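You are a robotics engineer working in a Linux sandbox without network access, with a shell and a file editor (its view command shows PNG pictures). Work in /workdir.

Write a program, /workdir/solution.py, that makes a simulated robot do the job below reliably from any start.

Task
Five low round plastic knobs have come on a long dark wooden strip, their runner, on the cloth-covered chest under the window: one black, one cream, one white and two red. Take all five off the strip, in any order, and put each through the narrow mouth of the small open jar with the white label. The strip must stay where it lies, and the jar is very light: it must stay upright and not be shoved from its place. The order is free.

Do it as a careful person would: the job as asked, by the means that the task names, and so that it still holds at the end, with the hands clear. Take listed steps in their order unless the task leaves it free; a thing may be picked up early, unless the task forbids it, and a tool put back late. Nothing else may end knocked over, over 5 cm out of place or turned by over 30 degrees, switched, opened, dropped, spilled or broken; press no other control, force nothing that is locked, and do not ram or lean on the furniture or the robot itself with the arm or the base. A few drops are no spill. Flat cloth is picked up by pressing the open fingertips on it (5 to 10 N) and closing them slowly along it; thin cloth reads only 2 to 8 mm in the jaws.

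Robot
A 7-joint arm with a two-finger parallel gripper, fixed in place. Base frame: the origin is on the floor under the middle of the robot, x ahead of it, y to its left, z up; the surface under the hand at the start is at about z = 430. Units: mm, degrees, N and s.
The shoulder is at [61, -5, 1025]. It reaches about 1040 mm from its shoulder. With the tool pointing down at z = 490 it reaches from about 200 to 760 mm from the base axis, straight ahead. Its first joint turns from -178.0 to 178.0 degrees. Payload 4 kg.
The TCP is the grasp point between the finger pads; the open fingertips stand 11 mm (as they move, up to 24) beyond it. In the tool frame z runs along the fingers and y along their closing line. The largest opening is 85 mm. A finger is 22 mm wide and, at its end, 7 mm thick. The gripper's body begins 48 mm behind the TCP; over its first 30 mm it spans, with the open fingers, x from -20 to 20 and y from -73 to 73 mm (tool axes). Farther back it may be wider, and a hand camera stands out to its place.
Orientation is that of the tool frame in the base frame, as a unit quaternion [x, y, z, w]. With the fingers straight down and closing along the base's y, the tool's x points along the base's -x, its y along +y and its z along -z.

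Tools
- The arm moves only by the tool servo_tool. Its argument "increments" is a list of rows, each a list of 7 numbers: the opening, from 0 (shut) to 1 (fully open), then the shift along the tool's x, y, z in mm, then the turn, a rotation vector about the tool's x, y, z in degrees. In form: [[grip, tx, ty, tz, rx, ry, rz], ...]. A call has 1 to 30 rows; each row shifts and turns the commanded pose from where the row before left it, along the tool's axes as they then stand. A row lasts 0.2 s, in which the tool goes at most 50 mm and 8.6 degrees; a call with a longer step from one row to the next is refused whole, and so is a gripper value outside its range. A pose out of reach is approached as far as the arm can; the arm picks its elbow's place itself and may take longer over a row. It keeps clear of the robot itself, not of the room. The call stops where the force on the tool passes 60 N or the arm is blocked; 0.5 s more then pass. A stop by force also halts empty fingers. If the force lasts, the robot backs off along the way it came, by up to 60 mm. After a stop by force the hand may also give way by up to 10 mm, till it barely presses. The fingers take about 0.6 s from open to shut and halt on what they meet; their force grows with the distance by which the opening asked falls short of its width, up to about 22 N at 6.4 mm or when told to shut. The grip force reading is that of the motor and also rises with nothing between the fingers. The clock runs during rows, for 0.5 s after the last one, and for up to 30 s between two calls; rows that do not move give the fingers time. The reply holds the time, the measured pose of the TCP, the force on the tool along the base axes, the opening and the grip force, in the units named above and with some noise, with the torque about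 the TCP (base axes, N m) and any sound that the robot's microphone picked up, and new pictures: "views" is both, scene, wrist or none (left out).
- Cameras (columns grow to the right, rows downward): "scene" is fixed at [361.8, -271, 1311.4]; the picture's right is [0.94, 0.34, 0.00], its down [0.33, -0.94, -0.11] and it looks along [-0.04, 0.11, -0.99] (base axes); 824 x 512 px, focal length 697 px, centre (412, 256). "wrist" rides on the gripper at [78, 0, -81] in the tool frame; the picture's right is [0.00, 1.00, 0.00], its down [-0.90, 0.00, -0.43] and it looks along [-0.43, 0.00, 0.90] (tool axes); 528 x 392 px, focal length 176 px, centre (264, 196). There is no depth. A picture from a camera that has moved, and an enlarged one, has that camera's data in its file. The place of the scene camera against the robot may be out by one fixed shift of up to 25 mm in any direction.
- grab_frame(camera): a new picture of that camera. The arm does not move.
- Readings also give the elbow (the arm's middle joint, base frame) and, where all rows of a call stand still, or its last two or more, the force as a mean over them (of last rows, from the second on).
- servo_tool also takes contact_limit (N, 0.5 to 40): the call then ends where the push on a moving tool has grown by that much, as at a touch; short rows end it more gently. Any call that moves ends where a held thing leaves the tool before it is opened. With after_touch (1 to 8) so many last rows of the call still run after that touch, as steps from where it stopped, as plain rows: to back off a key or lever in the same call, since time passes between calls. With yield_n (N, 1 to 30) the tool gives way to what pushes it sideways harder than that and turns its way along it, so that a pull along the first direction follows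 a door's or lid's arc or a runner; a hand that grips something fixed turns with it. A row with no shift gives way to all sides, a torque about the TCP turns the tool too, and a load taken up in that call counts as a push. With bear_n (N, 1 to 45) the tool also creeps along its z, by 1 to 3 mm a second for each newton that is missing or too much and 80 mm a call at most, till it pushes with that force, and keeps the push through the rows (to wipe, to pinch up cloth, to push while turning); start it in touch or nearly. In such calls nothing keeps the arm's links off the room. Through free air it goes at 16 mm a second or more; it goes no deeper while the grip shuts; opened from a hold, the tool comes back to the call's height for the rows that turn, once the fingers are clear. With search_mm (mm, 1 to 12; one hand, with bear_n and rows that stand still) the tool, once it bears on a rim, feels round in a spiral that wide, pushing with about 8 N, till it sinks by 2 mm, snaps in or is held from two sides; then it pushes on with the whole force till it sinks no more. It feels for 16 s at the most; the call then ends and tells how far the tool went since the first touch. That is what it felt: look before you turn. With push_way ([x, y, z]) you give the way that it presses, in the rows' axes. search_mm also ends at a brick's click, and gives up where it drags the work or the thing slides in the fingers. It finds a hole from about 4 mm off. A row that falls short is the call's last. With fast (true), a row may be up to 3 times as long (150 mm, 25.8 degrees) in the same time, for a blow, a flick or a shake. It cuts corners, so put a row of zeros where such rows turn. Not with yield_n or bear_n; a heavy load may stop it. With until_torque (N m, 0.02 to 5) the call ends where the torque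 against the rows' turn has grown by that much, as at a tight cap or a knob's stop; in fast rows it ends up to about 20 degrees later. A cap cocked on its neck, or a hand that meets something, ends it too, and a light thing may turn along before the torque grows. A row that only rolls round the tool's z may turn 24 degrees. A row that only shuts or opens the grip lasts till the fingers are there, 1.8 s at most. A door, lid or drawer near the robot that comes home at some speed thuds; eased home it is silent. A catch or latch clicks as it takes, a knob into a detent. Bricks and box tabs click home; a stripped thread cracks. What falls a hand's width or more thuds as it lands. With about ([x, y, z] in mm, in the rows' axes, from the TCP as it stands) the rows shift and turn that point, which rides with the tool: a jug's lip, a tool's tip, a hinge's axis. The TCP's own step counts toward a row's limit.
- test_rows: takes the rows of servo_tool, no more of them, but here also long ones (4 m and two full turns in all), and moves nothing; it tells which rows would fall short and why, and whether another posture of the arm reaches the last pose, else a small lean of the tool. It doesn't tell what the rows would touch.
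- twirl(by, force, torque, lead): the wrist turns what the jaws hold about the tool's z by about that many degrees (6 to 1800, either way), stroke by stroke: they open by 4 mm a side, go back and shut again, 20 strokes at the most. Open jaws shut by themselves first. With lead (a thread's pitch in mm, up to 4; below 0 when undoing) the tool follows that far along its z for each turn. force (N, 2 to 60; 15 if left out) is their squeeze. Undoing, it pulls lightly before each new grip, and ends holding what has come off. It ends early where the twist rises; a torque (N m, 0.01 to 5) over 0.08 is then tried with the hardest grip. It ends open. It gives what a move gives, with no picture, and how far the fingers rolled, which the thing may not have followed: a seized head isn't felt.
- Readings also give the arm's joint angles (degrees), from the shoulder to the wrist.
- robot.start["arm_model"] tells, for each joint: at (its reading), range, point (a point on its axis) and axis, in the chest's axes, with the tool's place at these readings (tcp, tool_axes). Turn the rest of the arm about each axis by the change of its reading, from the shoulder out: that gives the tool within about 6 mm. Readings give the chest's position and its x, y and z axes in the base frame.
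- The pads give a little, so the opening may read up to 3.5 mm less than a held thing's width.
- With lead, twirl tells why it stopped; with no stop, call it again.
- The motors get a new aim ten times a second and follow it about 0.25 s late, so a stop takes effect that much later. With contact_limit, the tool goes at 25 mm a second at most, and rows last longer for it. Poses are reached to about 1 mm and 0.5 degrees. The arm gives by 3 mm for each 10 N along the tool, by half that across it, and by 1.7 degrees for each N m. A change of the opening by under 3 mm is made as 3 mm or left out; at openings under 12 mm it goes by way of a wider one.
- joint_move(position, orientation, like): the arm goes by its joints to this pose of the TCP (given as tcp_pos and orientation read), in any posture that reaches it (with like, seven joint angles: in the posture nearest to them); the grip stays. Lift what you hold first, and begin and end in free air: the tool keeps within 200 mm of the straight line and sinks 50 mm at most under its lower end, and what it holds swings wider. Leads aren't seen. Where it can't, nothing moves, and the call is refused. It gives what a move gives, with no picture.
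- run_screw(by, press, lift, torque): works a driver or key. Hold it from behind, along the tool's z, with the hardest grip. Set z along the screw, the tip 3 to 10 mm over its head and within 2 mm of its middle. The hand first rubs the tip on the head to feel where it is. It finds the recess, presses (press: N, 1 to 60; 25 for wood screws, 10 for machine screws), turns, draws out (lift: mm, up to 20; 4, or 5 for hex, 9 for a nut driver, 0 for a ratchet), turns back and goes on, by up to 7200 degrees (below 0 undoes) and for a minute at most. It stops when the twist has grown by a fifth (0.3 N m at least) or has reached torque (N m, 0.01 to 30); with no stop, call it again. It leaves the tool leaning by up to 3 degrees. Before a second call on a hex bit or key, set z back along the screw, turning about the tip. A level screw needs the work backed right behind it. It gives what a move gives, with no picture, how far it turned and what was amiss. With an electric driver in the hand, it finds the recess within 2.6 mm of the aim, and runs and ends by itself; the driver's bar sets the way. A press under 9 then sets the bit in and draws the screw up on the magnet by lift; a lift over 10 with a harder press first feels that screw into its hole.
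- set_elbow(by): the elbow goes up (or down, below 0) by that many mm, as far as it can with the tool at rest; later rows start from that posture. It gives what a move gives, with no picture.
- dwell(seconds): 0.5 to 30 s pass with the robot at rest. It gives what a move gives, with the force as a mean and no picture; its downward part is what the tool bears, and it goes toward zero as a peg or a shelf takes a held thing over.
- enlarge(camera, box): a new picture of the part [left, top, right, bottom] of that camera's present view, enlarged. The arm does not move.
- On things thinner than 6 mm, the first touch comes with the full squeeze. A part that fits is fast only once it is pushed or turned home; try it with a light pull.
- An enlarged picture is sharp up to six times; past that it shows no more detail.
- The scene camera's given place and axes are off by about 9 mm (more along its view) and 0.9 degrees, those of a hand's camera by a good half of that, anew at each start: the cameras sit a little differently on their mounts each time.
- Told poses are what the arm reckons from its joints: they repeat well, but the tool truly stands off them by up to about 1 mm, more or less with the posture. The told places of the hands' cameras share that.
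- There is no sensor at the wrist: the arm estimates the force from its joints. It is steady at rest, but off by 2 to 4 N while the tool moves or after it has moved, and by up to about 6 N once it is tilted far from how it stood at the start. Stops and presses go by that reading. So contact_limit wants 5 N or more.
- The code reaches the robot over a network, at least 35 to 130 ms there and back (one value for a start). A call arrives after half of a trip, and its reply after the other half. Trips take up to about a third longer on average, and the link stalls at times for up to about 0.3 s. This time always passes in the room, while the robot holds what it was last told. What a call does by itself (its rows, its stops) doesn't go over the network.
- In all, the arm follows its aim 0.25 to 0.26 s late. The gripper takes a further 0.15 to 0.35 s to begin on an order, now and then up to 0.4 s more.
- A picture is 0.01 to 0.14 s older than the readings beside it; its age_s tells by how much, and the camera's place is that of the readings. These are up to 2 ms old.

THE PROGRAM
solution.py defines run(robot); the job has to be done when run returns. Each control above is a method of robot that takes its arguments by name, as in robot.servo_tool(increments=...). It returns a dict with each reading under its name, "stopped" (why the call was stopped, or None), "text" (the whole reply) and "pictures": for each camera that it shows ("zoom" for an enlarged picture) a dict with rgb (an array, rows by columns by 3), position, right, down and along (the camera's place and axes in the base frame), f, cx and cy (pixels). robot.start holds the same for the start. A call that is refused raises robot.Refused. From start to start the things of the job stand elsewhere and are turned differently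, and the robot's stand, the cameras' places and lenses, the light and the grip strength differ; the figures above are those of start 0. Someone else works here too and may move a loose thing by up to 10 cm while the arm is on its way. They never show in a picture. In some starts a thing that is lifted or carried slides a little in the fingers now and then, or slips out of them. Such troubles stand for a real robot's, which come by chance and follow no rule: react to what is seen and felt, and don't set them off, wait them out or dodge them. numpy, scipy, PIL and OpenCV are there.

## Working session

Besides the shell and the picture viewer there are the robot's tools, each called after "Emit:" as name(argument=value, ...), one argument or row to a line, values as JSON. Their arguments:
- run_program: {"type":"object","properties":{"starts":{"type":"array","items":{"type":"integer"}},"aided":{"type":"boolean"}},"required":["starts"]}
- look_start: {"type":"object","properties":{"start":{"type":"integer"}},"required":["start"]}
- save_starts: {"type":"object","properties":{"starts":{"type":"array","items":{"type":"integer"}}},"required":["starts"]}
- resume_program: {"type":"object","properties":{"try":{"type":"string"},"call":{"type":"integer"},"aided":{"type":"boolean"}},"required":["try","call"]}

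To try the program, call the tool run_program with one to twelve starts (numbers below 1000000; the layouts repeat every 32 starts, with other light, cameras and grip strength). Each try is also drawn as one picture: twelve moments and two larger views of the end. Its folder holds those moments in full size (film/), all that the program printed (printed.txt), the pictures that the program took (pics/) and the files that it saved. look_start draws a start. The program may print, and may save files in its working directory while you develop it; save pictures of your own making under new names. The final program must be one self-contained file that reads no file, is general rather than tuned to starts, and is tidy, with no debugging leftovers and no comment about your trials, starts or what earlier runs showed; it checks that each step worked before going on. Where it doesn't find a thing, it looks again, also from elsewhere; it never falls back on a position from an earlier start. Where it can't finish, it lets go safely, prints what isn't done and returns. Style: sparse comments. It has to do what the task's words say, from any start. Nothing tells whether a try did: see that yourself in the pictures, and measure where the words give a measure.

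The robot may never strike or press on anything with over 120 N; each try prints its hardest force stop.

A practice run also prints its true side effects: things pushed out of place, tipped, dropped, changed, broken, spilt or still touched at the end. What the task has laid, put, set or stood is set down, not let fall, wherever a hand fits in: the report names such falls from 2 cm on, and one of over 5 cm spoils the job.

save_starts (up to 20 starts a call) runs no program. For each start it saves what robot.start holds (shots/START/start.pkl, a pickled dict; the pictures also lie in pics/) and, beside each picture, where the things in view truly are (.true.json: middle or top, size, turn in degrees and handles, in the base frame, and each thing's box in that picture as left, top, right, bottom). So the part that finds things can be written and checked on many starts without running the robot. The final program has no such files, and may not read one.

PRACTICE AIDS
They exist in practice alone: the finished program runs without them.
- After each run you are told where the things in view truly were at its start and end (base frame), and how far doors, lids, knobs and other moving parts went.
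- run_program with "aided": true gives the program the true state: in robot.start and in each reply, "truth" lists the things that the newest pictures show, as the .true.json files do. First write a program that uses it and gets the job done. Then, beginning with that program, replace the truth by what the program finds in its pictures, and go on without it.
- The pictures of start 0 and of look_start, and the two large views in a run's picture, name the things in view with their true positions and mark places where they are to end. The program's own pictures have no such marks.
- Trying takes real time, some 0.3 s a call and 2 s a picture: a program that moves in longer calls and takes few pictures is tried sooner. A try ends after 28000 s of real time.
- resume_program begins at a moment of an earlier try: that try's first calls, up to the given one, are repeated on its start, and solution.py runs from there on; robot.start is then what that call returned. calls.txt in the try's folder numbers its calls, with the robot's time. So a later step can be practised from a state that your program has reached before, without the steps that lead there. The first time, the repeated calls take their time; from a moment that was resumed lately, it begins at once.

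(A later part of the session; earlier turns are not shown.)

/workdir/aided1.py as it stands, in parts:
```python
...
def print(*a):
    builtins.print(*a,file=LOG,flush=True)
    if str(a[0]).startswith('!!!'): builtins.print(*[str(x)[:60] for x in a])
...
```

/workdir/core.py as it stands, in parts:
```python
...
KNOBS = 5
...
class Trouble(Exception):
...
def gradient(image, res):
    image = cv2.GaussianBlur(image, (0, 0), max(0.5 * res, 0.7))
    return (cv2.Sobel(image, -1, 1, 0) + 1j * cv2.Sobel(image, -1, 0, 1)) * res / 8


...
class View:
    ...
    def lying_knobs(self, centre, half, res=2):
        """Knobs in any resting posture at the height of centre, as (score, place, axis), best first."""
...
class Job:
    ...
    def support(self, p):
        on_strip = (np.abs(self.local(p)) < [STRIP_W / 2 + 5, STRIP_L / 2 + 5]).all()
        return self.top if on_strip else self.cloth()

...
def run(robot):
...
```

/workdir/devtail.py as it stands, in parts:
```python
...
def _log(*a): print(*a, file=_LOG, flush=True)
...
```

```bash
cd /workdir && wc -l core.py && cat -n core.py
```

```text
581 core.py
     1	"""Takes the five knobs off their strip and puts each through the mouth of the small jar."""
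     2	from itertools import combinations
     3	
     4	import cv2
     5	import numpy as np
     6	from scipy.optimize import least_squares
     7	from scipy.spatial.transform import Rotation as Rot
     8	
     9	KNOBS = 5
    10	TOLD_SURFACE = 430.0
    11	STRIP_L, STRIP_W, STRIP_H = 240.0, 60.0, 12.0
    12	SKIRT_R, CAP_R, KNOB_H = 12.3, 6.9, 15.0
    13	KNOB_PROFILE = ((0.0, SKIRT_R), (1.5, SKIRT_R), (5.8, 7.8), (KNOB_H, CAP_R))  # (height, radius)
    14	JAR_R, JAR_H = 29.0, 86.0
    15	RING_RADII, RING_H = (21.5, 24.4), 68.0  # the bright ring below the jar's clear neck
    16	
    17	GRIP_H = 29.0  # TCP over a gripped knob's foot: the fingertips just clear the skirt
    18	RELEASE_H = 27.0  # TCP over the jar's rim: the skirt is in the mouth, the fingers are not
    19	HOVER_H, SURVEY_H = 58.0, 200.0
    20	NARROW, WIDE, OPEN = 31.0, 37.0, 85.0
    21	TOUCH = 6.0
    22	UP = np.array([0.0, 0.0, 1.0])
    23	
    24	
    25	class Trouble(Exception):
    26	    pass
    27	
    28	
    29	def at(point, z):
    30	    return np.array([point[0], point[1], z], float)
    31	
    32	
    33	def apart(a, b):
    34	    return float(np.hypot(a[0] - b[0], a[1] - b[1]))
    35	
    36	
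    37	def heading(yaw):
    38	    return np.array([np.cos(np.radians(yaw)), np.sin(np.radians(yaw)), 0.0])
    39	
    40	
    41	def downward(yaw, lean=0):
    42	    """Fingers down, with the hand camera trailing behind heading(yaw); the hand leans toward the camera."""
    43	    return Rot.from_euler("yz", [180 - lean, yaw], degrees=True)
    44	
    45	
    46	def fingertip(gap):
    47	    """How far the fingertips stand beyond the TCP at this opening."""
    48	    return np.sqrt(57.5 ** 2 - (gap / 2 - 5.7) ** 2) - 33.3
    49	
    50	
    51	def room(points, tcp, rot, gap):
    52	    """The least distance between these points and the hand's outline, below 0 if one is inside it."""
    53	    x, y, z = rot.inv().apply(points - tcp).T
    54	    half_x = np.where((z < -55) & (x > 0), 105, np.interp(-z, [0, 15], [11, 20]))
    55	    half_y = gap / 2 + np.interp(-z, [0, 70], [7, 50])
    56	    return np.maximum(np.abs(x) - half_x, np.abs(y) - half_y).min()
    57	
    58	
    59	def grip_point(knob, rot):
    60	    """The TCP's place for taking a knob: its skirt then lies on the tool's axis."""
    61	    return at(knob - 25 * rot.apply(UP), knob[2] + GRIP_H)
    62	
    63	
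    64	def circle(centre, radius):
    65	    a = np.linspace(0, 2 * np.pi, 32, endpoint=False)
    66	    return centre + radius * np.c_[np.cos(a), np.sin(a), 0 * a]
    67	
    68	
    69	def posture(tilt, yaw):
    70	    """A resting knob's axis, and its rims about the point under its middle."""
    71	    turn = Rot.from_euler("yz", [tilt, yaw], degrees=True)
    72	    rims = np.array([turn.apply(circle((h - KNOB_H / 2) * UP, r)) for h, r in KNOB_PROFILE])
    73	    return turn.apply(UP), rims - rims[..., 2].min() * UP
    74	
    75	
    76	POSTURES = [posture(0, 0), posture(180, 0)] + [posture(110, yaw) for yaw in range(0, 360, 12)]
    77	
    78	
    79	def gradient(image, res):
    80	    image = cv2.GaussianBlur(image, (0, 0), max(0.5 * res, 0.7))
    81	    return (cv2.Sobel(image, -1, 1, 0) + 1j * cv2.Sobel(image, -1, 0, 1)) * res / 8
    82	
    83	
    84	def match(edges, outline):
    85	    """For each grid point: the share of the outline, laid there, that the edges follow."""
    86	    outline = outline / np.abs(outline).sum()
    87	    return sum(cv2.filter2D(part(edges).astype(np.float32), -1, part(outline), borderType=cv2.BORDER_CONSTANT)
    88	               for part in (np.real, np.imag))
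    89	
    90	
    91	class View:
    92	    """A picture with its camera; fix is the mount's error (shift, turn) in the camera's axes."""
    93	
    94	    def __init__(self, pic, fix=np.zeros(6)):
    95	        self.pic = pic
    96	        self.middle = np.array([pic["cx"], pic["cy"]]) - 0.5
    97	        self.image = cv2.GaussianBlur(np.log(pic["rgb"].astype(np.float32) + 10), (0, 0), 0.8)
    98	        self.mount(fix)
    99	
   100	    def mount(self, fix):
   101	        axes = np.array([self.pic[k] for k in ("right", "down", "along")], float)
   102	        self.pos = np.array(self.pic["position"]) + fix[:3] @ axes
   103	        self.axes = Rot.from_rotvec(fix[3:], degrees=True).as_matrix() @ axes
   104	        return self
   105	
   106	    def project(self, points):
   107	        q = (points - self.pos) @ self.axes.T
   108	        return self.pic["f"] * q[..., :2] / np.maximum(q[..., 2:], 1.0) + self.middle
   109	
   110	    def ground(self, pixel, z):
   111	        ray = np.r_[(pixel - self.middle) / self.pic["f"], 1] @ self.axes
   112	        return self.pos + ray * (z - self.pos[2]) / ray[2]
   113	
   114	    def sample(self, points):
   115	        """Log colours at a 2-D array of points, and which of them are in the picture."""
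   116	        u = self.project(points).astype(np.float32)
   117	        colours = cv2.remap(self.image, u[..., 0], u[..., 1], cv2.INTER_LINEAR, borderMode=cv2.BORDER_REPLICATE)
   118	        return colours, ((u > 2) & (u < np.array(self.image.shape[1::-1]) - 3)).all(-1)
   119	
   120	    def colour(self, centre, radius):
   121	        return np.median(self.sample(circle(centre, radius)[None])[0][0], axis=0)
   122	
   123	    def edges(self, centre, half, res):
   124	        """Edge directions on a level grid, as doubled angles so that their contrast's sign drops out."""
   125	        steps = np.arange(-int(half * res), int(half * res) + 1) / res
   126	        x, y = np.meshgrid(steps, steps)
   127	        image, seen = self.sample(centre + np.dstack([x, y, 0 * x]))
   128	        squares = (gradient(image, res) ** 2)
   129	        return squares.sum(-1) * seen / (np.abs(squares).sum(-1) + 0.005)
   130	
   131	    def ring_map(self, centre, half, radii, res):
   132	        n = int((max(radii) + 3) * res)
   133	        y, x = np.mgrid[-n:n + 1, -n:n + 1]
   134	        weight = sum(np.exp(-0.5 * ((np.hypot(x, y) - r * res) / max(0.5 * res, 0.7)) ** 2) for r in radii)
   135	        return match(self.edges(centre, half, res), weight * np.exp(2j * np.arctan2(y, x)))
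   136	
   137	    def lying_knobs(self, centre, half, res=2):
   138	        """Knobs in any resting posture at the height of centre, as (score, place, axis), best first."""
   139	        level, reach = centre + KNOB_H / 2 * UP, 22
   140	        edges = self.edges(level, half + reach, res)
   141	        scores = []
   142	        for _, rims in POSTURES:
   143	            rays = centre + rims - self.pos
   144	            cast = (self.pos + rays * (level[2] - self.pos[2]) / rays[..., 2:] - level)[..., :2]
   145	            cast = np.round((cast + reach) * res * 16).astype(np.int32)
   146	            shape = np.zeros((2 * reach * res + 1,) * 2, np.uint8)
   147	            for i in range(len(cast) - 1):
   148	                cv2.fillConvexPoly(shape, cv2.convexHull(np.vstack(cast[i:i + 2])), 1, shift=4)
   149	            outline = gradient(shape.astype(np.float32), res) ** 2
   150	            scores.append(match(edges, outline)[reach * res:-reach * res, reach * res:-reach * res])
   151	        scores = np.array(scores)
   152	        found = []
   153	        for score, p in peaks(scores.max(0), centre, res, 0.45):
   154	            j, i = np.round((p - centre)[:2] * res).astype(int) + scores.shape[1] // 2
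   155	            found.append((score, p, POSTURES[scores[:, i, j].argmax()][0]))
   156	        return found
   157	
   158	    def knobs(self, centre, half, res=2):
   159	        """Upright knobs standing at the height of centre, as (score, foot), best first."""
   160	        score = (0.65 * self.ring_map(centre + UP, half, [SKIRT_R], res)
   161	                 + 0.35 * self.ring_map(centre + KNOB_H * UP, half, [CAP_R], res))
   162	        return peaks(score, centre, res, 0.5)
   163	
   164	    def jars(self, centre, half, res=2):
   165	        """Open jars whose ring is at the height of centre, as (score, middle of the ring)."""
   166	        rings = peaks(self.ring_map(centre, half, RING_RADII, res), centre, res, 0.45)
   167	        return [(score, p) for score, p in rings
   168	                if (self.colour(p, np.mean(RING_RADII)) - self.colour(p, RING_RADII[0] - 3)).mean() > 0.15]
   169	
   170	
   171	def peaks(score, centre, res, least):
   172	    top = (score == cv2.dilate(score, np.ones((16 * res + 1,) * 2))) & (score > least)
   173	    top[[0, -1]] = top[:, [0, -1]] = False
   174	    found = []
   175	    for i, j in zip(*np.nonzero(top)):
   176	        shift = [(a - c) / (2 * (a - 2 * b + c) - 1e-9) for a, b, c in (score[i, j - 1:j + 2], score[i - 1:i + 2, j])]
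   177	        found.append((float(score[i, j]), centre + np.r_[np.array([j, i]) + shift - len(score) // 2, 0] / res))
   178	    return sorted(found, key=lambda f: -f[0])
   179	
   180	
   181	def best_row(knobs):
   182	    """The best straight row of three or more knobs, as (score, one end, other end)."""
   183	    best = (0.0, None, None)
   184	    for (_, a), (_, b) in combinations(knobs[:15], 2):
   185	        length = apart(a, b)
   186	        scores = [score for score, p in knobs if apart(p, a) + apart(p, b) < length + 1.5]
   187	        if length < 230 and len(scores) >= 3 and sum(scores) > best[0]:
   188	            best = (sum(scores), a, b)
   189	    return best
   190	
   191	
   192	class Arm:
   193	    """Straight moves of the hand, and enlarged pictures from its camera."""
   194	
   195	    def __init__(self, robot):
   196	        self.robot = robot
   197	        self.opening = OPEN
   198	        self.note(robot.start)
   199	        self.fix = np.zeros(6)
   200	        self.lens = robot.start["pictures"]["wrist"]
   201	        self.eye = self.rot.inv().apply(self.lens["position"] - self.pos)
   202	        self.eye_axes = self.rot.inv().apply([self.lens[k] for k in ("right", "down", "along")])
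   203	
   204	    def note(self, reply):
   205	        self.reply = reply
   206	        self.pos, self.rot = np.array(reply["tcp_pos"], float), Rot.from_quat(reply["orientation"])
   207	
   208	    def turn_room(self):
   209	        """How far the last joint can still yaw the hand, as (least, most)."""
   210	        low, high = self.robot.start["arm_model"]["range"][-1]
   211	        return low + 8 - self.reply["joint angles"][-1], high - 8 - self.reply["joint angles"][-1]
   212	
   213	    def holding(self):
   214	        return self.opening == 0 and self.reply["finger_gap"] > 8
   215	
   216	    def move(self, pos, rot=None, gap=None, step=25.0, limit=None):
   217	        """Goes straight to the pose; tells whether it got there."""
   218	        rot = self.rot if rot is None else rot
   219	        self.opening = self.opening if gap is None else gap
   220	        turn = (self.rot.inv() * rot).as_rotvec(degrees=True)
   221	        n = int(max(np.linalg.norm(pos - self.pos) / step, np.linalg.norm(turn) / 7)) + 1
   222	        rows = []
   223	        for i in range(n):
   224	            now = self.rot * Rot.from_rotvec(turn * i / n, degrees=True)
   225	            rows.append([self.opening / OPEN, *now.inv().apply((pos - self.pos) / n).tolist(), *(turn / n).tolist()])
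   226	        rows.append([self.opening / OPEN] + [0.0] * 6)
   227	        guard = {"contact_limit": limit} if limit else {}
   228	        for i in range(0, len(rows), 30):
   229	            self.note(self.robot.servo_tool(increments=rows[i:i + 30], views="none", **guard))
   230	            if self.reply["stopped"]:
   231	                return False
   232	        return np.linalg.norm(self.pos - pos) < 4 and (self.rot.inv() * rot).magnitude() < 0.05
   233	
   234	    def rise(self, z):
   235	        return self.pos[2] >= z or self.move(at(self.pos, z))
   236	
   237	    def jaws(self, gap):
   238	        self.opening = gap
   239	        self.note(self.robot.servo_tool(increments=[[gap / OPEN] + [0.0] * 6] * 3, views="none"))
   240	
   241	    def look(self, target, radius):
   242	        """The hand camera's view of what lies within radius of target."""
   243	        q = self.eye_axes @ (self.rot.inv().apply(target - self.pos) - self.eye)
   244	        size = np.array(self.lens["rgb"].shape[1::-1])
   245	        half = size / size[1] * np.clip(self.lens["f"] * radius / q[2], size[1] / 12, size[1] / 2)
   246	        middle = np.clip(self.lens["f"] * q[:2] / q[2] + [self.lens["cx"], self.lens["cy"]], half, size - half)
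   247	        box = [int(round(v)) for v in (*(middle - half), *(middle + half))]
   248	        return View(self.robot.enlarge(camera="wrist", box=box)["pictures"]["zoom"], self.fix)
   249	
   250	
   251	class Job:
   252	    def __init__(self, robot):
   253	        self.robot = robot
   254	        self.arm = Arm(robot)
   255	        self.top = TOLD_SURFACE + STRIP_H
   256	        self.felt = False
   257	        self.done = 0
   258	        self.mid = self.yaw = self.jar = self.taken_from = None
   259	        self.turns = [0]
   260	        self.scanned = []
   261	        self.missed = []
   262	
   263	    def cloth(self):
   264	        return self.top - STRIP_H
   265	
   266	    def local(self, p):
   267	        """How far a place lies from the strip's middle: across it (away from the robot) and along it."""
   268	        return Rot.from_euler("z", -self.yaw, degrees=True).apply(p - self.mid)[..., :2]
   269	
   270	    def support(self, p):
   271	        on_strip = (np.abs(self.local(p)) < [STRIP_W / 2 + 5, STRIP_L / 2 + 5]).all()
   272	        return self.top if on_strip else self.cloth()
   273	
   274	    def in_work_area(self, p, margin=0):
   275	        """The hand keeps to the ground that the strip and the jar span."""
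   276	        (across, along), (jar_across, _) = self.local(p), self.local(self.jar)
   277	        return -75 - margin < across < max(jar_across, 0) + 35 + margin and abs(along) < 170 + margin
   278	
   279	    def focus(self):
   280	        return at(self.mid + 55 * heading(self.yaw), self.top)
   281	
   282	    def survey_pos(self):
   283	        return at(self.mid + 30 * heading(self.yaw), self.top + SURVEY_H)
   284	
   285	    def travel(self, pos, rot=None, gap=None, limit=None):
   286	        if not any(self.arm.move(pos, rot, gap, limit=guard) for guard in (limit, 10)):
   287	            raise Trouble("the hand's way is blocked")
   288	
   289	    # Finding the strip, the jar and the knobs
   290	
   291	    def take_row(self, view, heights, res):
   292	        """Takes the strip's place and direction from the row of knobs, if the view shows one."""
   293	        rows = [best_row(view.knobs(view.ground(view.middle, z), 500 // res, res)) for z in heights]
   294	        score, a, b = max(rows, key=lambda row: row[0])
< truncated lines 297-305 >
...  303	        """Wide views of the room: the fixed camera's first, then both with the hand elsewhere."""
   304	        yield View(self.robot.start["pictures"]["scene"])
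   305	        home, rot = self.arm.pos, self.arm.rot
   306	        inward = -100 * at(home, 0) / np.hypot(*home[:2])
   307	        for shift in (0 * UP, inward, inward + np.cross(UP, inward), inward - np.cross(UP, inward)):
   308	            self.arm.move(home + shift, rot, limit=12)
   309	            yield self.arm.look(at(self.arm.pos, self.top), 300)
   310	            yield View(self.robot.grab_frame(camera="scene")["pictures"]["scene"])
   311	
   312	    def find_strip(self):
   313	        cruise = max(self.arm.pos[2], self.top + 320)
   314	        for view in self.overviews():
   315	            if not self.take_row(view, [self.top], res=1):
   316	                continue
   317	            self.arm.rise(cruise)
   318	            self.travel(at(self.mid, cruise), downward(self.yaw), OPEN, limit=15)
   319	            self.travel(self.survey_pos(), limit=15)
   320	            if self.take_row(self.arm.look(self.focus(), 150), self.top + np.arange(-64, 65, 8), res=2):
   321	                # A single view tells the height only roughly.
   322	                if abs(self.mid[2] - self.top) > 24:
   323	                    self.top = self.mid[2]
   324	                return
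   325	            self.arm.rise(cruise)
   326	        raise Trouble("the strip with the knobs was not found")
   327	
   328	    def scan(self):
   329	        """Views of the work with the hand turned three ways, each kept with its pose."""
   330	        least, most = self.arm.turn_room()
   331	        self.scanned = []
   332	        for turn, drop in ((min(45, most), 50), (max(-45, least), 50), (0, 0)):
   333	            self.arm.move(self.survey_pos() - drop * UP, downward(self.yaw + turn), OPEN)
   334	            self.scanned.append((self.arm.pos, self.arm.rot, self.arm.look(self.focus(), 165)))
   335	
   336	    def calibrate(self):
   337	        """Finds the hand camera's true mount: the one with which the scanned views agree."""
   338	        views = [view for _, _, view in self.scanned]
   339	
   340	        def misfit(fix):
   341	            for view in views:
   342	                view.mount(fix)
   343	            places = [np.array([view.ground(pixel, p[2])[:2] for view, pixel in seen]) for p, seen in marks]
   344	            return np.concatenate([(q - q.mean(0)).ravel() / 0.3 for q in places] + [fix[:3] / 15, fix[3:] / 0.6])
   345	
   346	        for _ in range(2):
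   347	            marks = []
   348	            for view in views:
   349	                jars = view.jars(at(self.focus(), self.cloth() + RING_H), 170)
   350	                for _, p in view.knobs(self.focus(), 170) + jars[:1]:
   351	                    mark = next((m for m in marks if np.linalg.norm(m[0] - p) < 22), None)
   352	                    if mark is None:
   353	                        marks.append(mark := (p, []))
   354	                    mark[1].append((view, view.project(p)))
   355	            marks = [m for m in marks if len(m[1]) > 1]
   356	            if len(marks) < 3:
   357	                return False
   358	            self.arm.fix = least_squares(misfit, self.arm.fix, loss="soft_l1").x
   359	            errors = misfit(self.arm.fix)
   360	        return np.median(np.abs(errors)) < 3 and self.take_row(views[-1], [self.top], res=2)
   361	
   362	    def find_jar(self, view):
   363	        jars = view.jars(at(self.mid if self.jar is None else self.jar, self.cloth() + RING_H), 250)
   364	        if jars:
   365	            self.jar = jars[0][1]
   366	        return bool(jars)
   367	
   368	    def search_jar(self):
   369	        """Looks for the jar from over the strip, with the hand turned and at two heights."""
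   370	        for height in (SURVEY_H, SURVEY_H + 100):
   371	            for turn in (0, -40, 40):
   372	                self.arm.move(at(self.survey_pos(), self.top + height), downward(self.yaw + turn), limit=15)
   373	                if self.find_jar(self.arm.look(at(self.arm.pos + 60 * heading(self.yaw + turn), self.top), 250)):
   374	                    return
   375	        raise Trouble("the jar was not found")
   376	
   377	    def survey(self):
   378	        """Looks over the work; gives (place, axis) of the upright knobs outside the jar."""
   379	        self.arm.rise(self.top + 125)
   380	        self.travel(self.survey_pos(), downward(self.yaw), OPEN)
   381	        self.turns = [t for t in range(-90, 91, 10) if t == 0 or np.clip(t, *self.arm.turn_room()) == t]
   382	        view = self.arm.look(self.focus(), 165)
   383	        if not self.find_jar(view):
   384	            self.search_jar()
   385	        return [(p, UP) for z in (self.top, self.cloth()) for _, p in view.knobs(at(self.focus(), z), 200)
   386	                if self.support(p) == z and self.in_work_area(p) and apart(p, self.jar) > JAR_R + 5]
   387	
   388	    def strays(self):
   389	        """Repeats the scan; gives (place, axis) of knobs in any posture where the first scan showed none."""
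   390	        tiles = [at(self.focus() + [x, y, 0], self.cloth()) for x in range(-240, 241, 60) for y in range(-240, 241, 60)]
   391	        found = []
   392	        for pos, rot, before in self.scanned:
   393	            self.arm.move(pos, rot, OPEN)
   394	            view = self.arm.look(self.focus(), 165)
   395	            rough = [p for tile in tiles if self.in_work_area(tile, 40) for _, p, _ in view.lying_knobs(tile, 32, res=1)]
   396	            for p in rough:
   397	                if self.in_work_area(p) and apart(p, self.jar) > JAR_R + 5:
   398	                    for score, q, axis in view.lying_knobs(at(p, self.support(p)), 10)[:1]:
   399	                        earlier = [s for s, _, a in before.lying_knobs(q, 3) if self.support(q) < self.top]
   400	                        if score > max(0.55, 0.15 + max(earlier, default=0)):
   401	                            found.append((score, q, axis))
   402	        knobs = []
   403	        for _, p, axis in sorted(found, key=lambda f: -f[0]):
   404	            if all(apart(p, q) > 14 for q, _ in knobs):
   405	                knobs.append((p, axis))
   406	        return knobs
   407	
   408	    def misses(self, p):
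   409	        return sum(apart(p, q) < 15 for q in self.missed)
   410	
   411	    # Taking a knob
   412	
   413	    def standing(self, knob, axis):
   414	        return axis[2] > 0.9 and self.support(knob) == self.top
   415	
   416	    def approach(self, knob, axis, others):
   417	        """The best way to come at a knob, as (merit, orientation, opening)."""
   418	        gap = NARROW if self.felt and self.standing(knob, axis) else WIDE
   419	        obstacles = [circle(at(self.jar, self.cloth() + h), JAR_R if h < RING_H else RING_RADII[1])
   420	                     for h in (10, 35, 55, RING_H, JAR_H)]
   421	        obstacles += [circle(p + 5 * UP, SKIRT_R) for p, _ in others if apart(p, knob) > 14]
   422	        leans = [0]
   423	        if self.support(knob) < self.top:
   424	            leans = [0, 10, 20, -10, -20]
   425	            across, along = heading(self.yaw) * STRIP_W / 2, heading(self.yaw + 90) * STRIP_L / 2
   426	            obstacles += [self.mid + u * across + np.linspace(-along, along, 49) for u in np.linspace(-1, 1, 9)]
   427	        obstacles = np.vstack(obstacles)
   428	
   429	        def option(turn, lean):
   430	            rot = downward(self.yaw + turn, lean)
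   431	            tcp = grip_point(knob, rot)
   432	            merit = min(6, room(obstacles, tcp, rot, gap)) - abs(turn) / 40 - abs(lean) / 10
   433	            merit -= 4 * abs(np.prod(downward(self.yaw + turn).inv().apply(axis)[:2]))
   434	            if len(leans) > 1:
   435	                # Only the air over the strip is known to be free, so the wrist keeps near it.
   436	                away = apart(tcp - 150 * rot.apply(UP), self.survey_pos())
   437	                merit -= 0.08 * min(max(away - 40, 0), 200)
   438	            return merit, rot, gap
   439	
   440	        return max((option(turn, lean) for turn in self.turns for lean in leans), key=lambda o: o[0])
   441	
   442	    def feel(self, tcp):
   443	        """Lowers the open fingers round a knob until they touch; gives the height of what it lies on."""
   444	        ahead = self.arm.rot.apply(UP)
   445	        tip = -ahead[2] * fingertip(WIDE) + 11 * np.hypot(*ahead[:2])
   446	        expected = tcp[2] - GRIP_H
   447	        above, below = (18, 14) if self.felt else (25, 40)
   448	        if not self.arm.move(at(tcp, expected + tip + above), limit=TOUCH):
   449	            return None
   450	        if self.arm.move(at(tcp, expected + tip - below), step=1.2, limit=TOUCH):
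   451	            return None
   452	        z = self.arm.pos[2] - tip
   453	        self.arm.move(self.arm.pos + 8 * UP)
   454	        return None if self.felt and z > expected + 8 else z
   455	
   456	    def hover(self, knob, rot, gap):
   457	        """Brings the hand over a knob; tells whether it got there without touching anything."""
   458	        tcp = grip_point(knob, rot)
   459	        if apart(self.arm.pos, tcp) > 15 or (self.arm.rot.inv() * rot).magnitude() > 0.1:
   460	            self.arm.rise(self.top + 120)
   461	            if not self.arm.move(at(tcp, self.top + 120), rot, gap, limit=None if knob[2] > self.top - 1 else 8):
   462	                return False
   463	        return self.arm.move(at(tcp, knob[2] + HOVER_H), rot, gap, limit=8)
   464	
   465	    def pick(self, knob, axis, others):
   466	        arm = self.arm
   467	        if not self.hover(knob, *self.approach(knob, axis, others)[1:]):
   468	            return False
   469	        view = arm.look(knob + 5 * UP, 45)
   470	        seen = [(score, p, UP) for score, p in view.knobs(knob, 30) if apart(p, knob) < 12 and score > 0.55]
   471	        seen = seen or view.lying_knobs(knob, 12)
   472	        if not seen:
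   473	            return False
   474	        _, knob, axis = seen[0]
   475	        _, rot, gap = self.approach(knob, axis, others)
   476	        if not self.hover(knob, rot, gap):
   477	            return False
   478	        if gap == WIDE:
   479	            z = self.feel(grip_point(knob, rot))
   480	            if z is None:
   481	                return False
   482	            if self.standing(knob, axis):
   483	                self.top, self.felt = z, True
   484	                self.calibrate()
   485	                self.jar[2] = self.cloth() + RING_H
   486	            knob = at(knob, z)
   487	        if not arm.move(grip_point(knob, rot), limit=TOUCH):
   488	            return False
   489	        arm.jaws(0)
   490	        self.taken_from = (arm.pos, arm.rot)
   491	        return arm.holding()
   492	
   493	    # Putting it into the jar
   494	
   495	    def carry(self, pos, rot=None, **how):
   496	        return self.arm.move(pos, rot, **how) and self.arm.holding()
   497	
   498	    def deliver(self):
   499	        arm, rim = self.arm, self.cloth() + JAR_H
   500	        if not self.carry(at(arm.pos, max(arm.pos[2], self.top + GRIP_H) + 22), step=11):
   501	            return False
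   502	        share = max(0.0, 1 - 70 / apart(arm.pos, self.jar))
   503	        if not self.carry(at(arm.pos + share * (self.jar - arm.pos), rim + 50)):
   504	            return False
   505	        for _ in range(4):
   506	            if not self.carry(at(self.jar + 3 * heading(self.yaw), rim + 62), downward(self.yaw)):
   507	                return False
   508	            jars = arm.look(self.jar, 42).jars(self.jar, 45, res=3)
   509	            if jars and apart(jars[0][1], self.jar) < 10:
   510	                self.jar = jars[0][1]
   511	                return self.release(rim)
   512	            if not self.find_jar(arm.look(self.jar, 150)):
   513	                self.search_jar()
   514	        raise Trouble("the jar's mouth could not be made out")
   515	
   516	    def release(self, rim):
   517	        arm = self.arm
   518	        for shift in (0, 3, -3):
   519	            aim = self.jar + shift * heading(self.yaw)
   520	            if not self.carry(at(aim, rim + RELEASE_H + 14)):
   521	                return False
   522	            if self.carry(at(aim, rim + RELEASE_H), step=2, limit=TOUCH):
   523	                arm.jaws(arm.reply["finger_gap"] + 8)
   524	                arm.jaws(0)
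   525	                if not arm.holding():
   526	                    return True
   527	            if not arm.holding():
   528	                return False
   529	            arm.rise(rim + RELEASE_H + 14)
   530	        raise Trouble("a knob does not go through the jar's mouth")
   531	
   532	    def put_back(self):
   533	        pos, rot = self.taken_from
   534	        self.arm.rise(self.top + 130)
   535	        self.arm.move(at(pos, self.arm.pos[2]), rot, limit=15)
   536	        self.arm.move(pos, step=4, limit=TOUCH)
   537	        self.arm.jaws(self.arm.reply["finger_gap"] + 14)
   538	
   539	    def work(self):
   540	        self.find_strip()
   541	        for _ in range(3):
   542	            self.scan()
   543	            if self.calibrate():
   544	                break
   545	        else:
   546	            raise Trouble("the hand camera's views do not agree")
   547	        for _ in range(5 * KNOBS):
   548	            others = self.survey()
   549	            knobs = [k for k in others if self.misses(k[0]) < 2]
   550	            if not knobs and (others or self.done < KNOBS):
   551	                others = self.strays()
   552	                knobs = [k for k in others if self.misses(k[0]) < 3]
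   553	            if not knobs:
   554	                return
   555	            knob, axis = max(knobs, key=lambda k: self.approach(*k, others)[0] - apart(k[0], self.jar) / 200)
   556	            if not self.pick(knob, axis, others):
   557	                self.missed.append(knob)
   558	            elif self.deliver():
   559	                self.done += 1
   560	            elif self.arm.holding():
   561	                self.put_back()
   562	
   563	    def withdraw(self):
   564	        if self.arm.holding():
   565	            self.put_back()
   566	        self.arm.rise(self.top + 130)
   567	        if self.scanned:
   568	            self.arm.move(self.survey_pos(), downward(self.yaw), limit=12)
   569	
   570	
   571	def run(robot):
   572	    job = Job(robot)
   573	    try:
   574	        job.work()
   575	    except (Trouble, robot.Refused) as trouble:
   576	        print("Stopped:", trouble)
   577	    job.withdraw()
   578	    if job.done >= KNOBS:
   579	        print("All five knobs are in the jar.")
   580	    else:
   581	        print(f"Not done: {KNOBS - job.done} of the {KNOBS} knobs did not get into the jar as far as could be seen.")
```

```bash
cd /workdir && sed -n 288,312p core.py; cat devtail.py; cat droptail.py; cat dl.sh; cat sm.py; ls runs | tail -20
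```

```text
    # Finding the strip, the jar and the knobs

    def take_row(self, view, heights, res):
        """Takes the strip's place and direction from the row of knobs, if the view shows one."""
        rows = [best_row(view.knobs(view.ground(view.middle, z), 500 // res, res)) for z in heights]
        score, a, b = max(rows, key=lambda row: row[0])
        if score:
            self.mid = (a + b) / 2
            across = np.cross(b - a, UP)
            across *= np.sign(across @ self.mid)
            self.yaw = np.degrees(np.arctan2(across[1], across[0]))
        return score > 0

    def overviews(self):
        """Wide views of the room: the fixed camera's first, then both with the hand elsewhere."""
        yield View(self.robot.start["pictures"]["scene"])
        home, rot = self.arm.pos, self.arm.rot
        inward = -100 * at(home, 0) / np.hypot(*home[:2])
        for shift in (0 * UP, inward, inward + np.cross(UP, inward), inward - np.cross(UP, inward)):
            self.arm.move(home + shift, rot, limit=12)
            yield self.arm.look(at(self.arm.pos, self.top), 300)
            yield View(self.robot.grab_frame(camera="scene")["pictures"]["scene"])

    def find_strip(self):


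# ---- dev logging ----
_LOG = open('log.txt', 'w')
np.set_printoptions(precision=1, suppress=True, linewidth=200)
def _log(*a): print(*a, file=_LOG, flush=True)
def _wrap(cls, name, show):
    f = getattr(cls, name)
    def g(self, *a, **k):
        r = f(self, *a, **k)
        _log(name, show(self, r, a, k))
        return r
    setattr(cls, name, g)
def _snd(s): return [l[:90] for l in s.reply['text'].split('\n') if 'sound' in l or 'hear' in l] or ''
_wrap(Arm, 'move', lambda s, r, a, k: f"{np.array(a[0])} {r} t{s.reply['t']} e{s.pos-a[0]} g{s.reply['finger_gap']} F{s.reply['contact_force']} j7 {s.reply['joint angles'][6]} {(s.reply['stopped'] or '')[:50]} {_snd(s)}")
_wrap(Arm, 'jaws', lambda s, r, a, k: f"{a} {s.reply['finger_gap']} {s.reply['grip_force']} {_snd(s)}")
_wrap(Job, 'calibrate', lambda s, r, a, k: f"{r} {s.arm.fix.round(2).tolist()} top {s.top:.1f} mid {s.mid}")
for _n in ('survey', 'strays'):
    _wrap(Job, _n, lambda s, r, a, k: f"{[(p.round(1).tolist(), int(np.degrees(np.arccos(x[2])))) for p, x in r]} jar {s.jar}")
for _n in ('feel', 'pick', 'deliver', 'find_strip', 'search_jar', 'put_back'):
    _wrap(Job, _n, lambda s, r, a, k: f"{r} {a[:1]} jar {s.jar} top {s.top:.1f} yaw {s.yaw:.1f}")

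_wrap(View, 'jars', lambda s, r, a, k: f"{a[1]} {[(round(x, 2), p) for x, p in r[:2]]}")
_k = View.knobs
def _knobs(self, c, half, res=2):
    r = _k(self, c, half, res)
    if half == 30: _log('close', [(round(x, 2), p) for x, p in r])
    return r
View.knobs = _knobs
_l = View.lying_knobs
def _lying(self, c, half, res=2):
    r = _l(self, c, half, res)
    if half == 12: _log('closelying', [(round(x, 2), p, q) for x, p, q in r])
    return r
View.lying_knobs = _lying

# ---- dev: let knobs go on the way, to practise finding them ----
import pickle
_rng = None; _left = [3]; _pics = []
_deliver = Job.deliver
def _truth(job, tag):
    r = job.robot.grab_frame(camera='wrist')
    _log('TRUTH', tag, [(t['centre'], t['tilt']) for t in r.get('truth', []) if t['name'] in ('spare knob', 'small jar')])
def deliver(self):
    global _rng
    if _rng is None: _rng = np.random.default_rng(int(abs(self.robot.start['tcp_pos'][0]) * 10))
    arm = self.arm
    if _left[0] > 0 and self.support(arm.pos) == self.top and all(apart(arm.pos, q) > 3 for q in _seen):
        _left[0] -= 1
        rim = self.cloth() + JAR_H
        a = at(arm.pos, self.top + GRIP_H + 22); share = max(0.0, 1 - 70 / apart(a, self.jar))
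        b = at(a + share * (self.jar - a), rim + 50); c = at(self.jar + 3 * heading(self.yaw), rim + 62)
        u = _rng.uniform(0.3, 1.7)
        arm.move(a, step=11)
        if u > 1: arm.move(b); a, b = b, c
        n = int(np.linalg.norm(b - a) / 25) + 1; d = arm.rot.inv().apply((b - arm.pos) / n).tolist()
        k = int((u % 1) * n)
        rows = [[0.0 if i < k - 1 else 24 / 85, *d, 0, 0, 0] for i in range(n)] + [[24 / 85, 0, 0, 0, 0, 0, 0]] * 3
        arm.note(self.robot.servo_tool(increments=rows, views='none')); arm.opening = 24
        _log('DROP', round(u, 2), _snd(arm))
        return False
    return _deliver(self)
_seen = []
Job.deliver = deliver
_survey = Job.survey
def survey(self):
    r = _survey(self); _truth(self, 'survey'); return r
Job.survey = survey
grep -v "^move.*True\|^jaws\|^calib\|^jars\|^move.*force on the tool changed" $1/log.txt | sed 's/\.0\b//g; s/ jar \[.*//; s/array//g' | cut -c1-220 | awk '/^TRUTH/{t=$0; next} /^strays|^DROP/{if(t)print t; t=""} {print} END{print t}' | grep -v "^deliver True\|^pick True\|^survey"
import sys,glob,re
for d in sorted(glob.glob('runs/%s_*'%sys.argv[1])):
    L=open(d+'/log.txt').read().split('\n'); ev=[]; since=None
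    close=[float(x) for l in L if l.startswith('close ') for x in re.findall(r'\[\((0\.\d+)',l)[:1]]
    jar=[float(x) for l in L if l.startswith('jars 45') for x in re.findall(r'\[\((0\.\d+)',l)[:1]]
    gaps=[]
    for i,l in enumerate(L):
        if l.startswith('pick True'): since=i
        if l.startswith('pick False'): ev.append('miss')
        if l.startswith('strays'): ev.append(l[:70])
        if l.startswith(('search_jar','put_back')): ev.append(l[:10])
        if l.startswith('deliver False'):
            m=[x for x in L[since:i] if x.startswith('move')]; ev.append('SLIP move%d %s'%(len(m),re.sub(r' F\[.*','',m[-1][5:])))
        if l.startswith('jaws (np.float') or re.match(r'jaws \(\d\d',l): gaps.append(round(float(re.findall(r'[\d.]+',l.split(',')[0].replace('float64',''))[-1])-8,1))
    print(d[-3:],'top',[re.findall(r'top ([\d.]+)',l)[0] for l in L if l.startswith('calib')][-1:],'close>=',min(close,default=0),'jar>=',min(jar,default=0),'gap>=',min(gaps,default=0),ev)
011_start107
011_start108
012_start106
012_start109
013_start106
013_start109
014_start106
014_start109
015_start110
015_start111
015_start112
015_start113
015_start114
015_start115
015_start116
015_start117
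015_start118
015_start119
015_start120
015_start121
```

```bash
cd /workdir && for s in 115 116; do ls runs/015_start$s; grep "^survey\|^pick\|^close\|^strays" runs/015_start$s/log.txt | sed 's/array//g' | cut -c1-260; done; cat runs/015_start115/printed.txt
```

```text
calls.txt
film
film.png
log.txt
pics
printed.txt
solution.py
survey [([432.2, -195.8, 442.0], 0), ([363.8, -264.1, 442.0], 0), ([465.8, -161.8, 442.0], 0), ([329.3, -298.2, 442.0], 0), ([398.0, -230.0, 442.0], 0)] jar [ 444.9 -343.7  498. ]
close [(0.74, ([ 365.1, -264. ,  442. ]))]
pick True (([ 363.8, -264.1,  442. ]),) jar [ 444.9 -343.7  498.1] top 442.1 yaw -45.0
survey [([465.9, -161.6, 442.1], 0), ([432.2, -195.5, 442.1], 0), ([398.1, -229.8, 442.1], 0), ([329.7, -297.7, 442.1], 0)] jar [ 444.8 -343.1  498.1]
close []
closelying []
pick False (([ 398.1, -229.8,  442.1]),) jar [ 444.8 -343.1  498.1] top 442.1 yaw -45.0
survey [([367.5, -272.0, 442.1], 0), ([432.4, -195.6, 442.1], 0), ([465.8, -161.8, 442.1], 0), ([329.8, -298.0, 442.1], 0)] jar [ 444.9 -343.3  498.1]
close [(0.8, ([ 368.3, -271.6,  442.1]))]
pick True (([ 367.5, -272. ,  442.1]),) jar [ 444.9 -343.3  498.1] top 442.1 yaw -45.0
survey [([432.3, -195.6, 442.1], 0), ([465.9, -161.5, 442.1], 0), ([329.6, -297.7, 442.1], 0)] jar [ 444.8 -343.1  498.1]
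close [(0.75, ([ 331. , -297.5,  442.1]))]
pick True (([ 329.6, -297.7,  442.1]),) jar [ 444.8 -343.1  498.1] top 442.1 yaw -45.0
survey [([432.3, -195.7, 442.1], 0), ([465.9, -161.7, 442.1], 0)] jar [ 444.8 -343.5  498.1]
close [(0.81, ([ 432.6, -196.1,  442.1]))]
pick True (([ 432.3, -195.7,  442.1]),) jar [ 444.8 -343.5  498.1] top 442.1 yaw -45.0
survey [([465.7, -161.4, 442.1], 0)] jar [ 444.6 -343.   498.1]
close [(0.69, ([ 465.7, -161.5,  442.1]))]
pick True (([ 465.7, -161.4,  442.1]),) jar [ 444.6 -343.   498.1] top 442.1 yaw -45.0
survey [] jar [ 444.9 -343.5  498.1]
calls.txt
film
film.png
log.txt
pics
printed.txt
solution.py
survey [([467.6, -230.7, 442.0], 0), ([399.6, -298.4, 442.0], 0), ([501.3, -196.4, 442.0], 0), ([433.6, -264.8, 442.0], 0), ([365.4, -332.4, 442.0], 0)] jar [ 480.  -377.6  498. ]
close [(0.77, ([ 399.7, -298.3,  442. ]))]
pick True (([ 399.6, -298.4,  442. ]),) jar [ 480.  -377.6  497.8] top 441.8 yaw -45.0
survey [([467.6, -230.6, 441.8], 0), ([501.3, -196.6, 441.8], 0), ([433.5, -264.9, 441.8], 0), ([365.4, -332.5, 441.8], 0)] jar [ 480.  -377.7  497.8]
close []
closelying []
pick False (([ 433.5, -264.9,  441.8]),) jar [ 480.  -377.7  497.8] top 441.8 yaw -45.0
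survey [([418.3, -291.1, 441.8], 0), ([501.2, -196.3, 441.8], 0), ([467.7, -230.3, 441.8], 0), ([365.5, -332.1, 441.8], 0)] jar [ 479.9 -377.3  497.8]
close [(0.8, ([ 418.3, -291.1,  441.8]))]
pick True (([ 418.3, -291.1,  441.8]),) jar [ 479.9 -377.3  497.8] top 441.8 yaw -45.0
survey [([468.3, -230.4, 441.8], 0), ([501.7, -196.3, 441.8], 0), ([366.0, -332.2, 441.8], 0)] jar [ 480.5 -377.5  497.8]
close [(0.78, ([ 365.7, -332.3,  441.8]))]
pick True (([ 366. , -332.2,  441.8]),) jar [ 480.5 -377.5  497.8] top 441.8 yaw -45.0
survey [([467.8, -230.4, 441.8], 0), ([501.2, -196.3, 441.8], 0)] jar [ 480.1 -377.5  497.8]
close [(0.81, ([ 467.8, -230.9,  441.8]))]
pick True (([ 467.8, -230.4,  441.8]),) jar [ 480.1 -377.5  497.8] top 441.8 yaw -45.0
survey [([501.2, -196.4, 441.8], 0)] jar [ 480.2 -377.7  497.8]
close [(0.7, ([ 501.2, -196. ,  441.8]))]
pick True (([ 501.2, -196.4,  441.8]),) jar [ 480.2 -377.7  497.8] top 441.8 yaw -45.0
survey [] jar [ 479.9 -377.3  497.8]
All five knobs are in the jar.
```

```bash
cd /workdir && cp core.py core_v15.py && python - <<'E'
s=open('core.py').read()
s=s.replace("earlier = [s for s, _, a in before.lying_knobs(q, 3) if self.support(q) < self.top]\n                        if score > max(0.55, 0.15 + max(earlier, default=0)):",
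 "earlier = before.lying_knobs(q, 3) if self.support(q) < self.top else []\n                        if score > 0.55 and not (earlier and earlier[0][0] > score - 0.15):")
s=s.replace("squares = (gradient(image, res) ** 2)","squares = gradient(image, res) ** 2")
old=s[s.index("def run(robot):"):]
new='''def run(robot):
    job = Job(robot)
    for step in (job.work, job.withdraw):
        try:
            step()
        except (Trouble, robot.Refused) as trouble:
            print("Stopped:", trouble)
    if job.done >= KNOBS:
        print("All five knobs are in the jar.")
    else:
        print(f"Not done: {KNOBS - job.done} of the {KNOBS} knobs could not be seen or felt to go into the jar.")
'''
s=s.replace(old,new)
open('core.py','w').write(s)
E
diff core_v15.py core.py; python -m pyflakes core.py 2>&1 | head; awk 'length>120' core.py
cat > falltail.py <<'E'

# ---- dev: exercise the fallback paths ----
_n = {'row': 0, 'jar': 0, 'del': 0}
_tr = Job.take_row
def take_row(self, view, heights, res):
    _n['row'] += 1
    if res == 1:
        keep = (self.mid, self.yaw)
        r = _tr(self, view, heights, res); _log('ROW', _n['row'], r, self.mid, self.yaw)
        if _n['row'] <= 7:
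            self.mid, self.yaw = keep
            return False
        return r
    return _tr(self, view, heights, res)
Job.take_row = take_row
_fj = Job.find_jar
def find_jar(self, view):
    _n['jar'] += 1
    keep = self.jar
    r = _fj(self, view); _log('FJ', _n['jar'], r, self.jar)
    if _n['jar'] <= 6:
        self.jar = keep
        return False
    return r
Job.find_jar = find_jar
_rel = Job.release
def release(self, rim):
    _n['del'] += 1
    if _n['del'] == 2: return False
    if _n['del'] == 4: raise Trouble('test')
    return _rel(self, rim)
Job.release = release
E
cat core.py devtail.py falltail.py > solution.py
```

```text
128c128
<         squares = (gradient(image, res) ** 2)
---
>         squares = gradient(image, res) ** 2
399,400c399,400
<                         earlier = [s for s, _, a in before.lying_knobs(q, 3) if self.support(q) < self.top]
<                         if score > max(0.55, 0.15 + max(earlier, default=0)):
---
>                         earlier = before.lying_knobs(q, 3) if self.support(q) < self.top else []
>                         if score > 0.55 and not (earlier and earlier[0][0] > score - 0.15):
573,577c573,577
<     try:
<         job.work()
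<     except (Trouble, robot.Refused) as trouble:
<         print("Stopped:", trouble)
<     job.withdraw()
---
>     for step in (job.work, job.withdraw):
>         try:
>             step()
>         except (Trouble, robot.Refused) as trouble:
>             print("Stopped:", trouble)
581c581
<         print(f"Not done: {KNOBS - job.done} of the {KNOBS} knobs did not get into the jar as far as could be seen.")
---
>         print(f"Not done: {KNOBS - job.done} of the {KNOBS} knobs could not be seen or felt to go into the jar.")
python3.13: No module named pyflakes
            rough = [p for tile in tiles if self.in_work_area(tile, 40) for _, p, _ in view.lying_knobs(tile, 32, res=1)]
```

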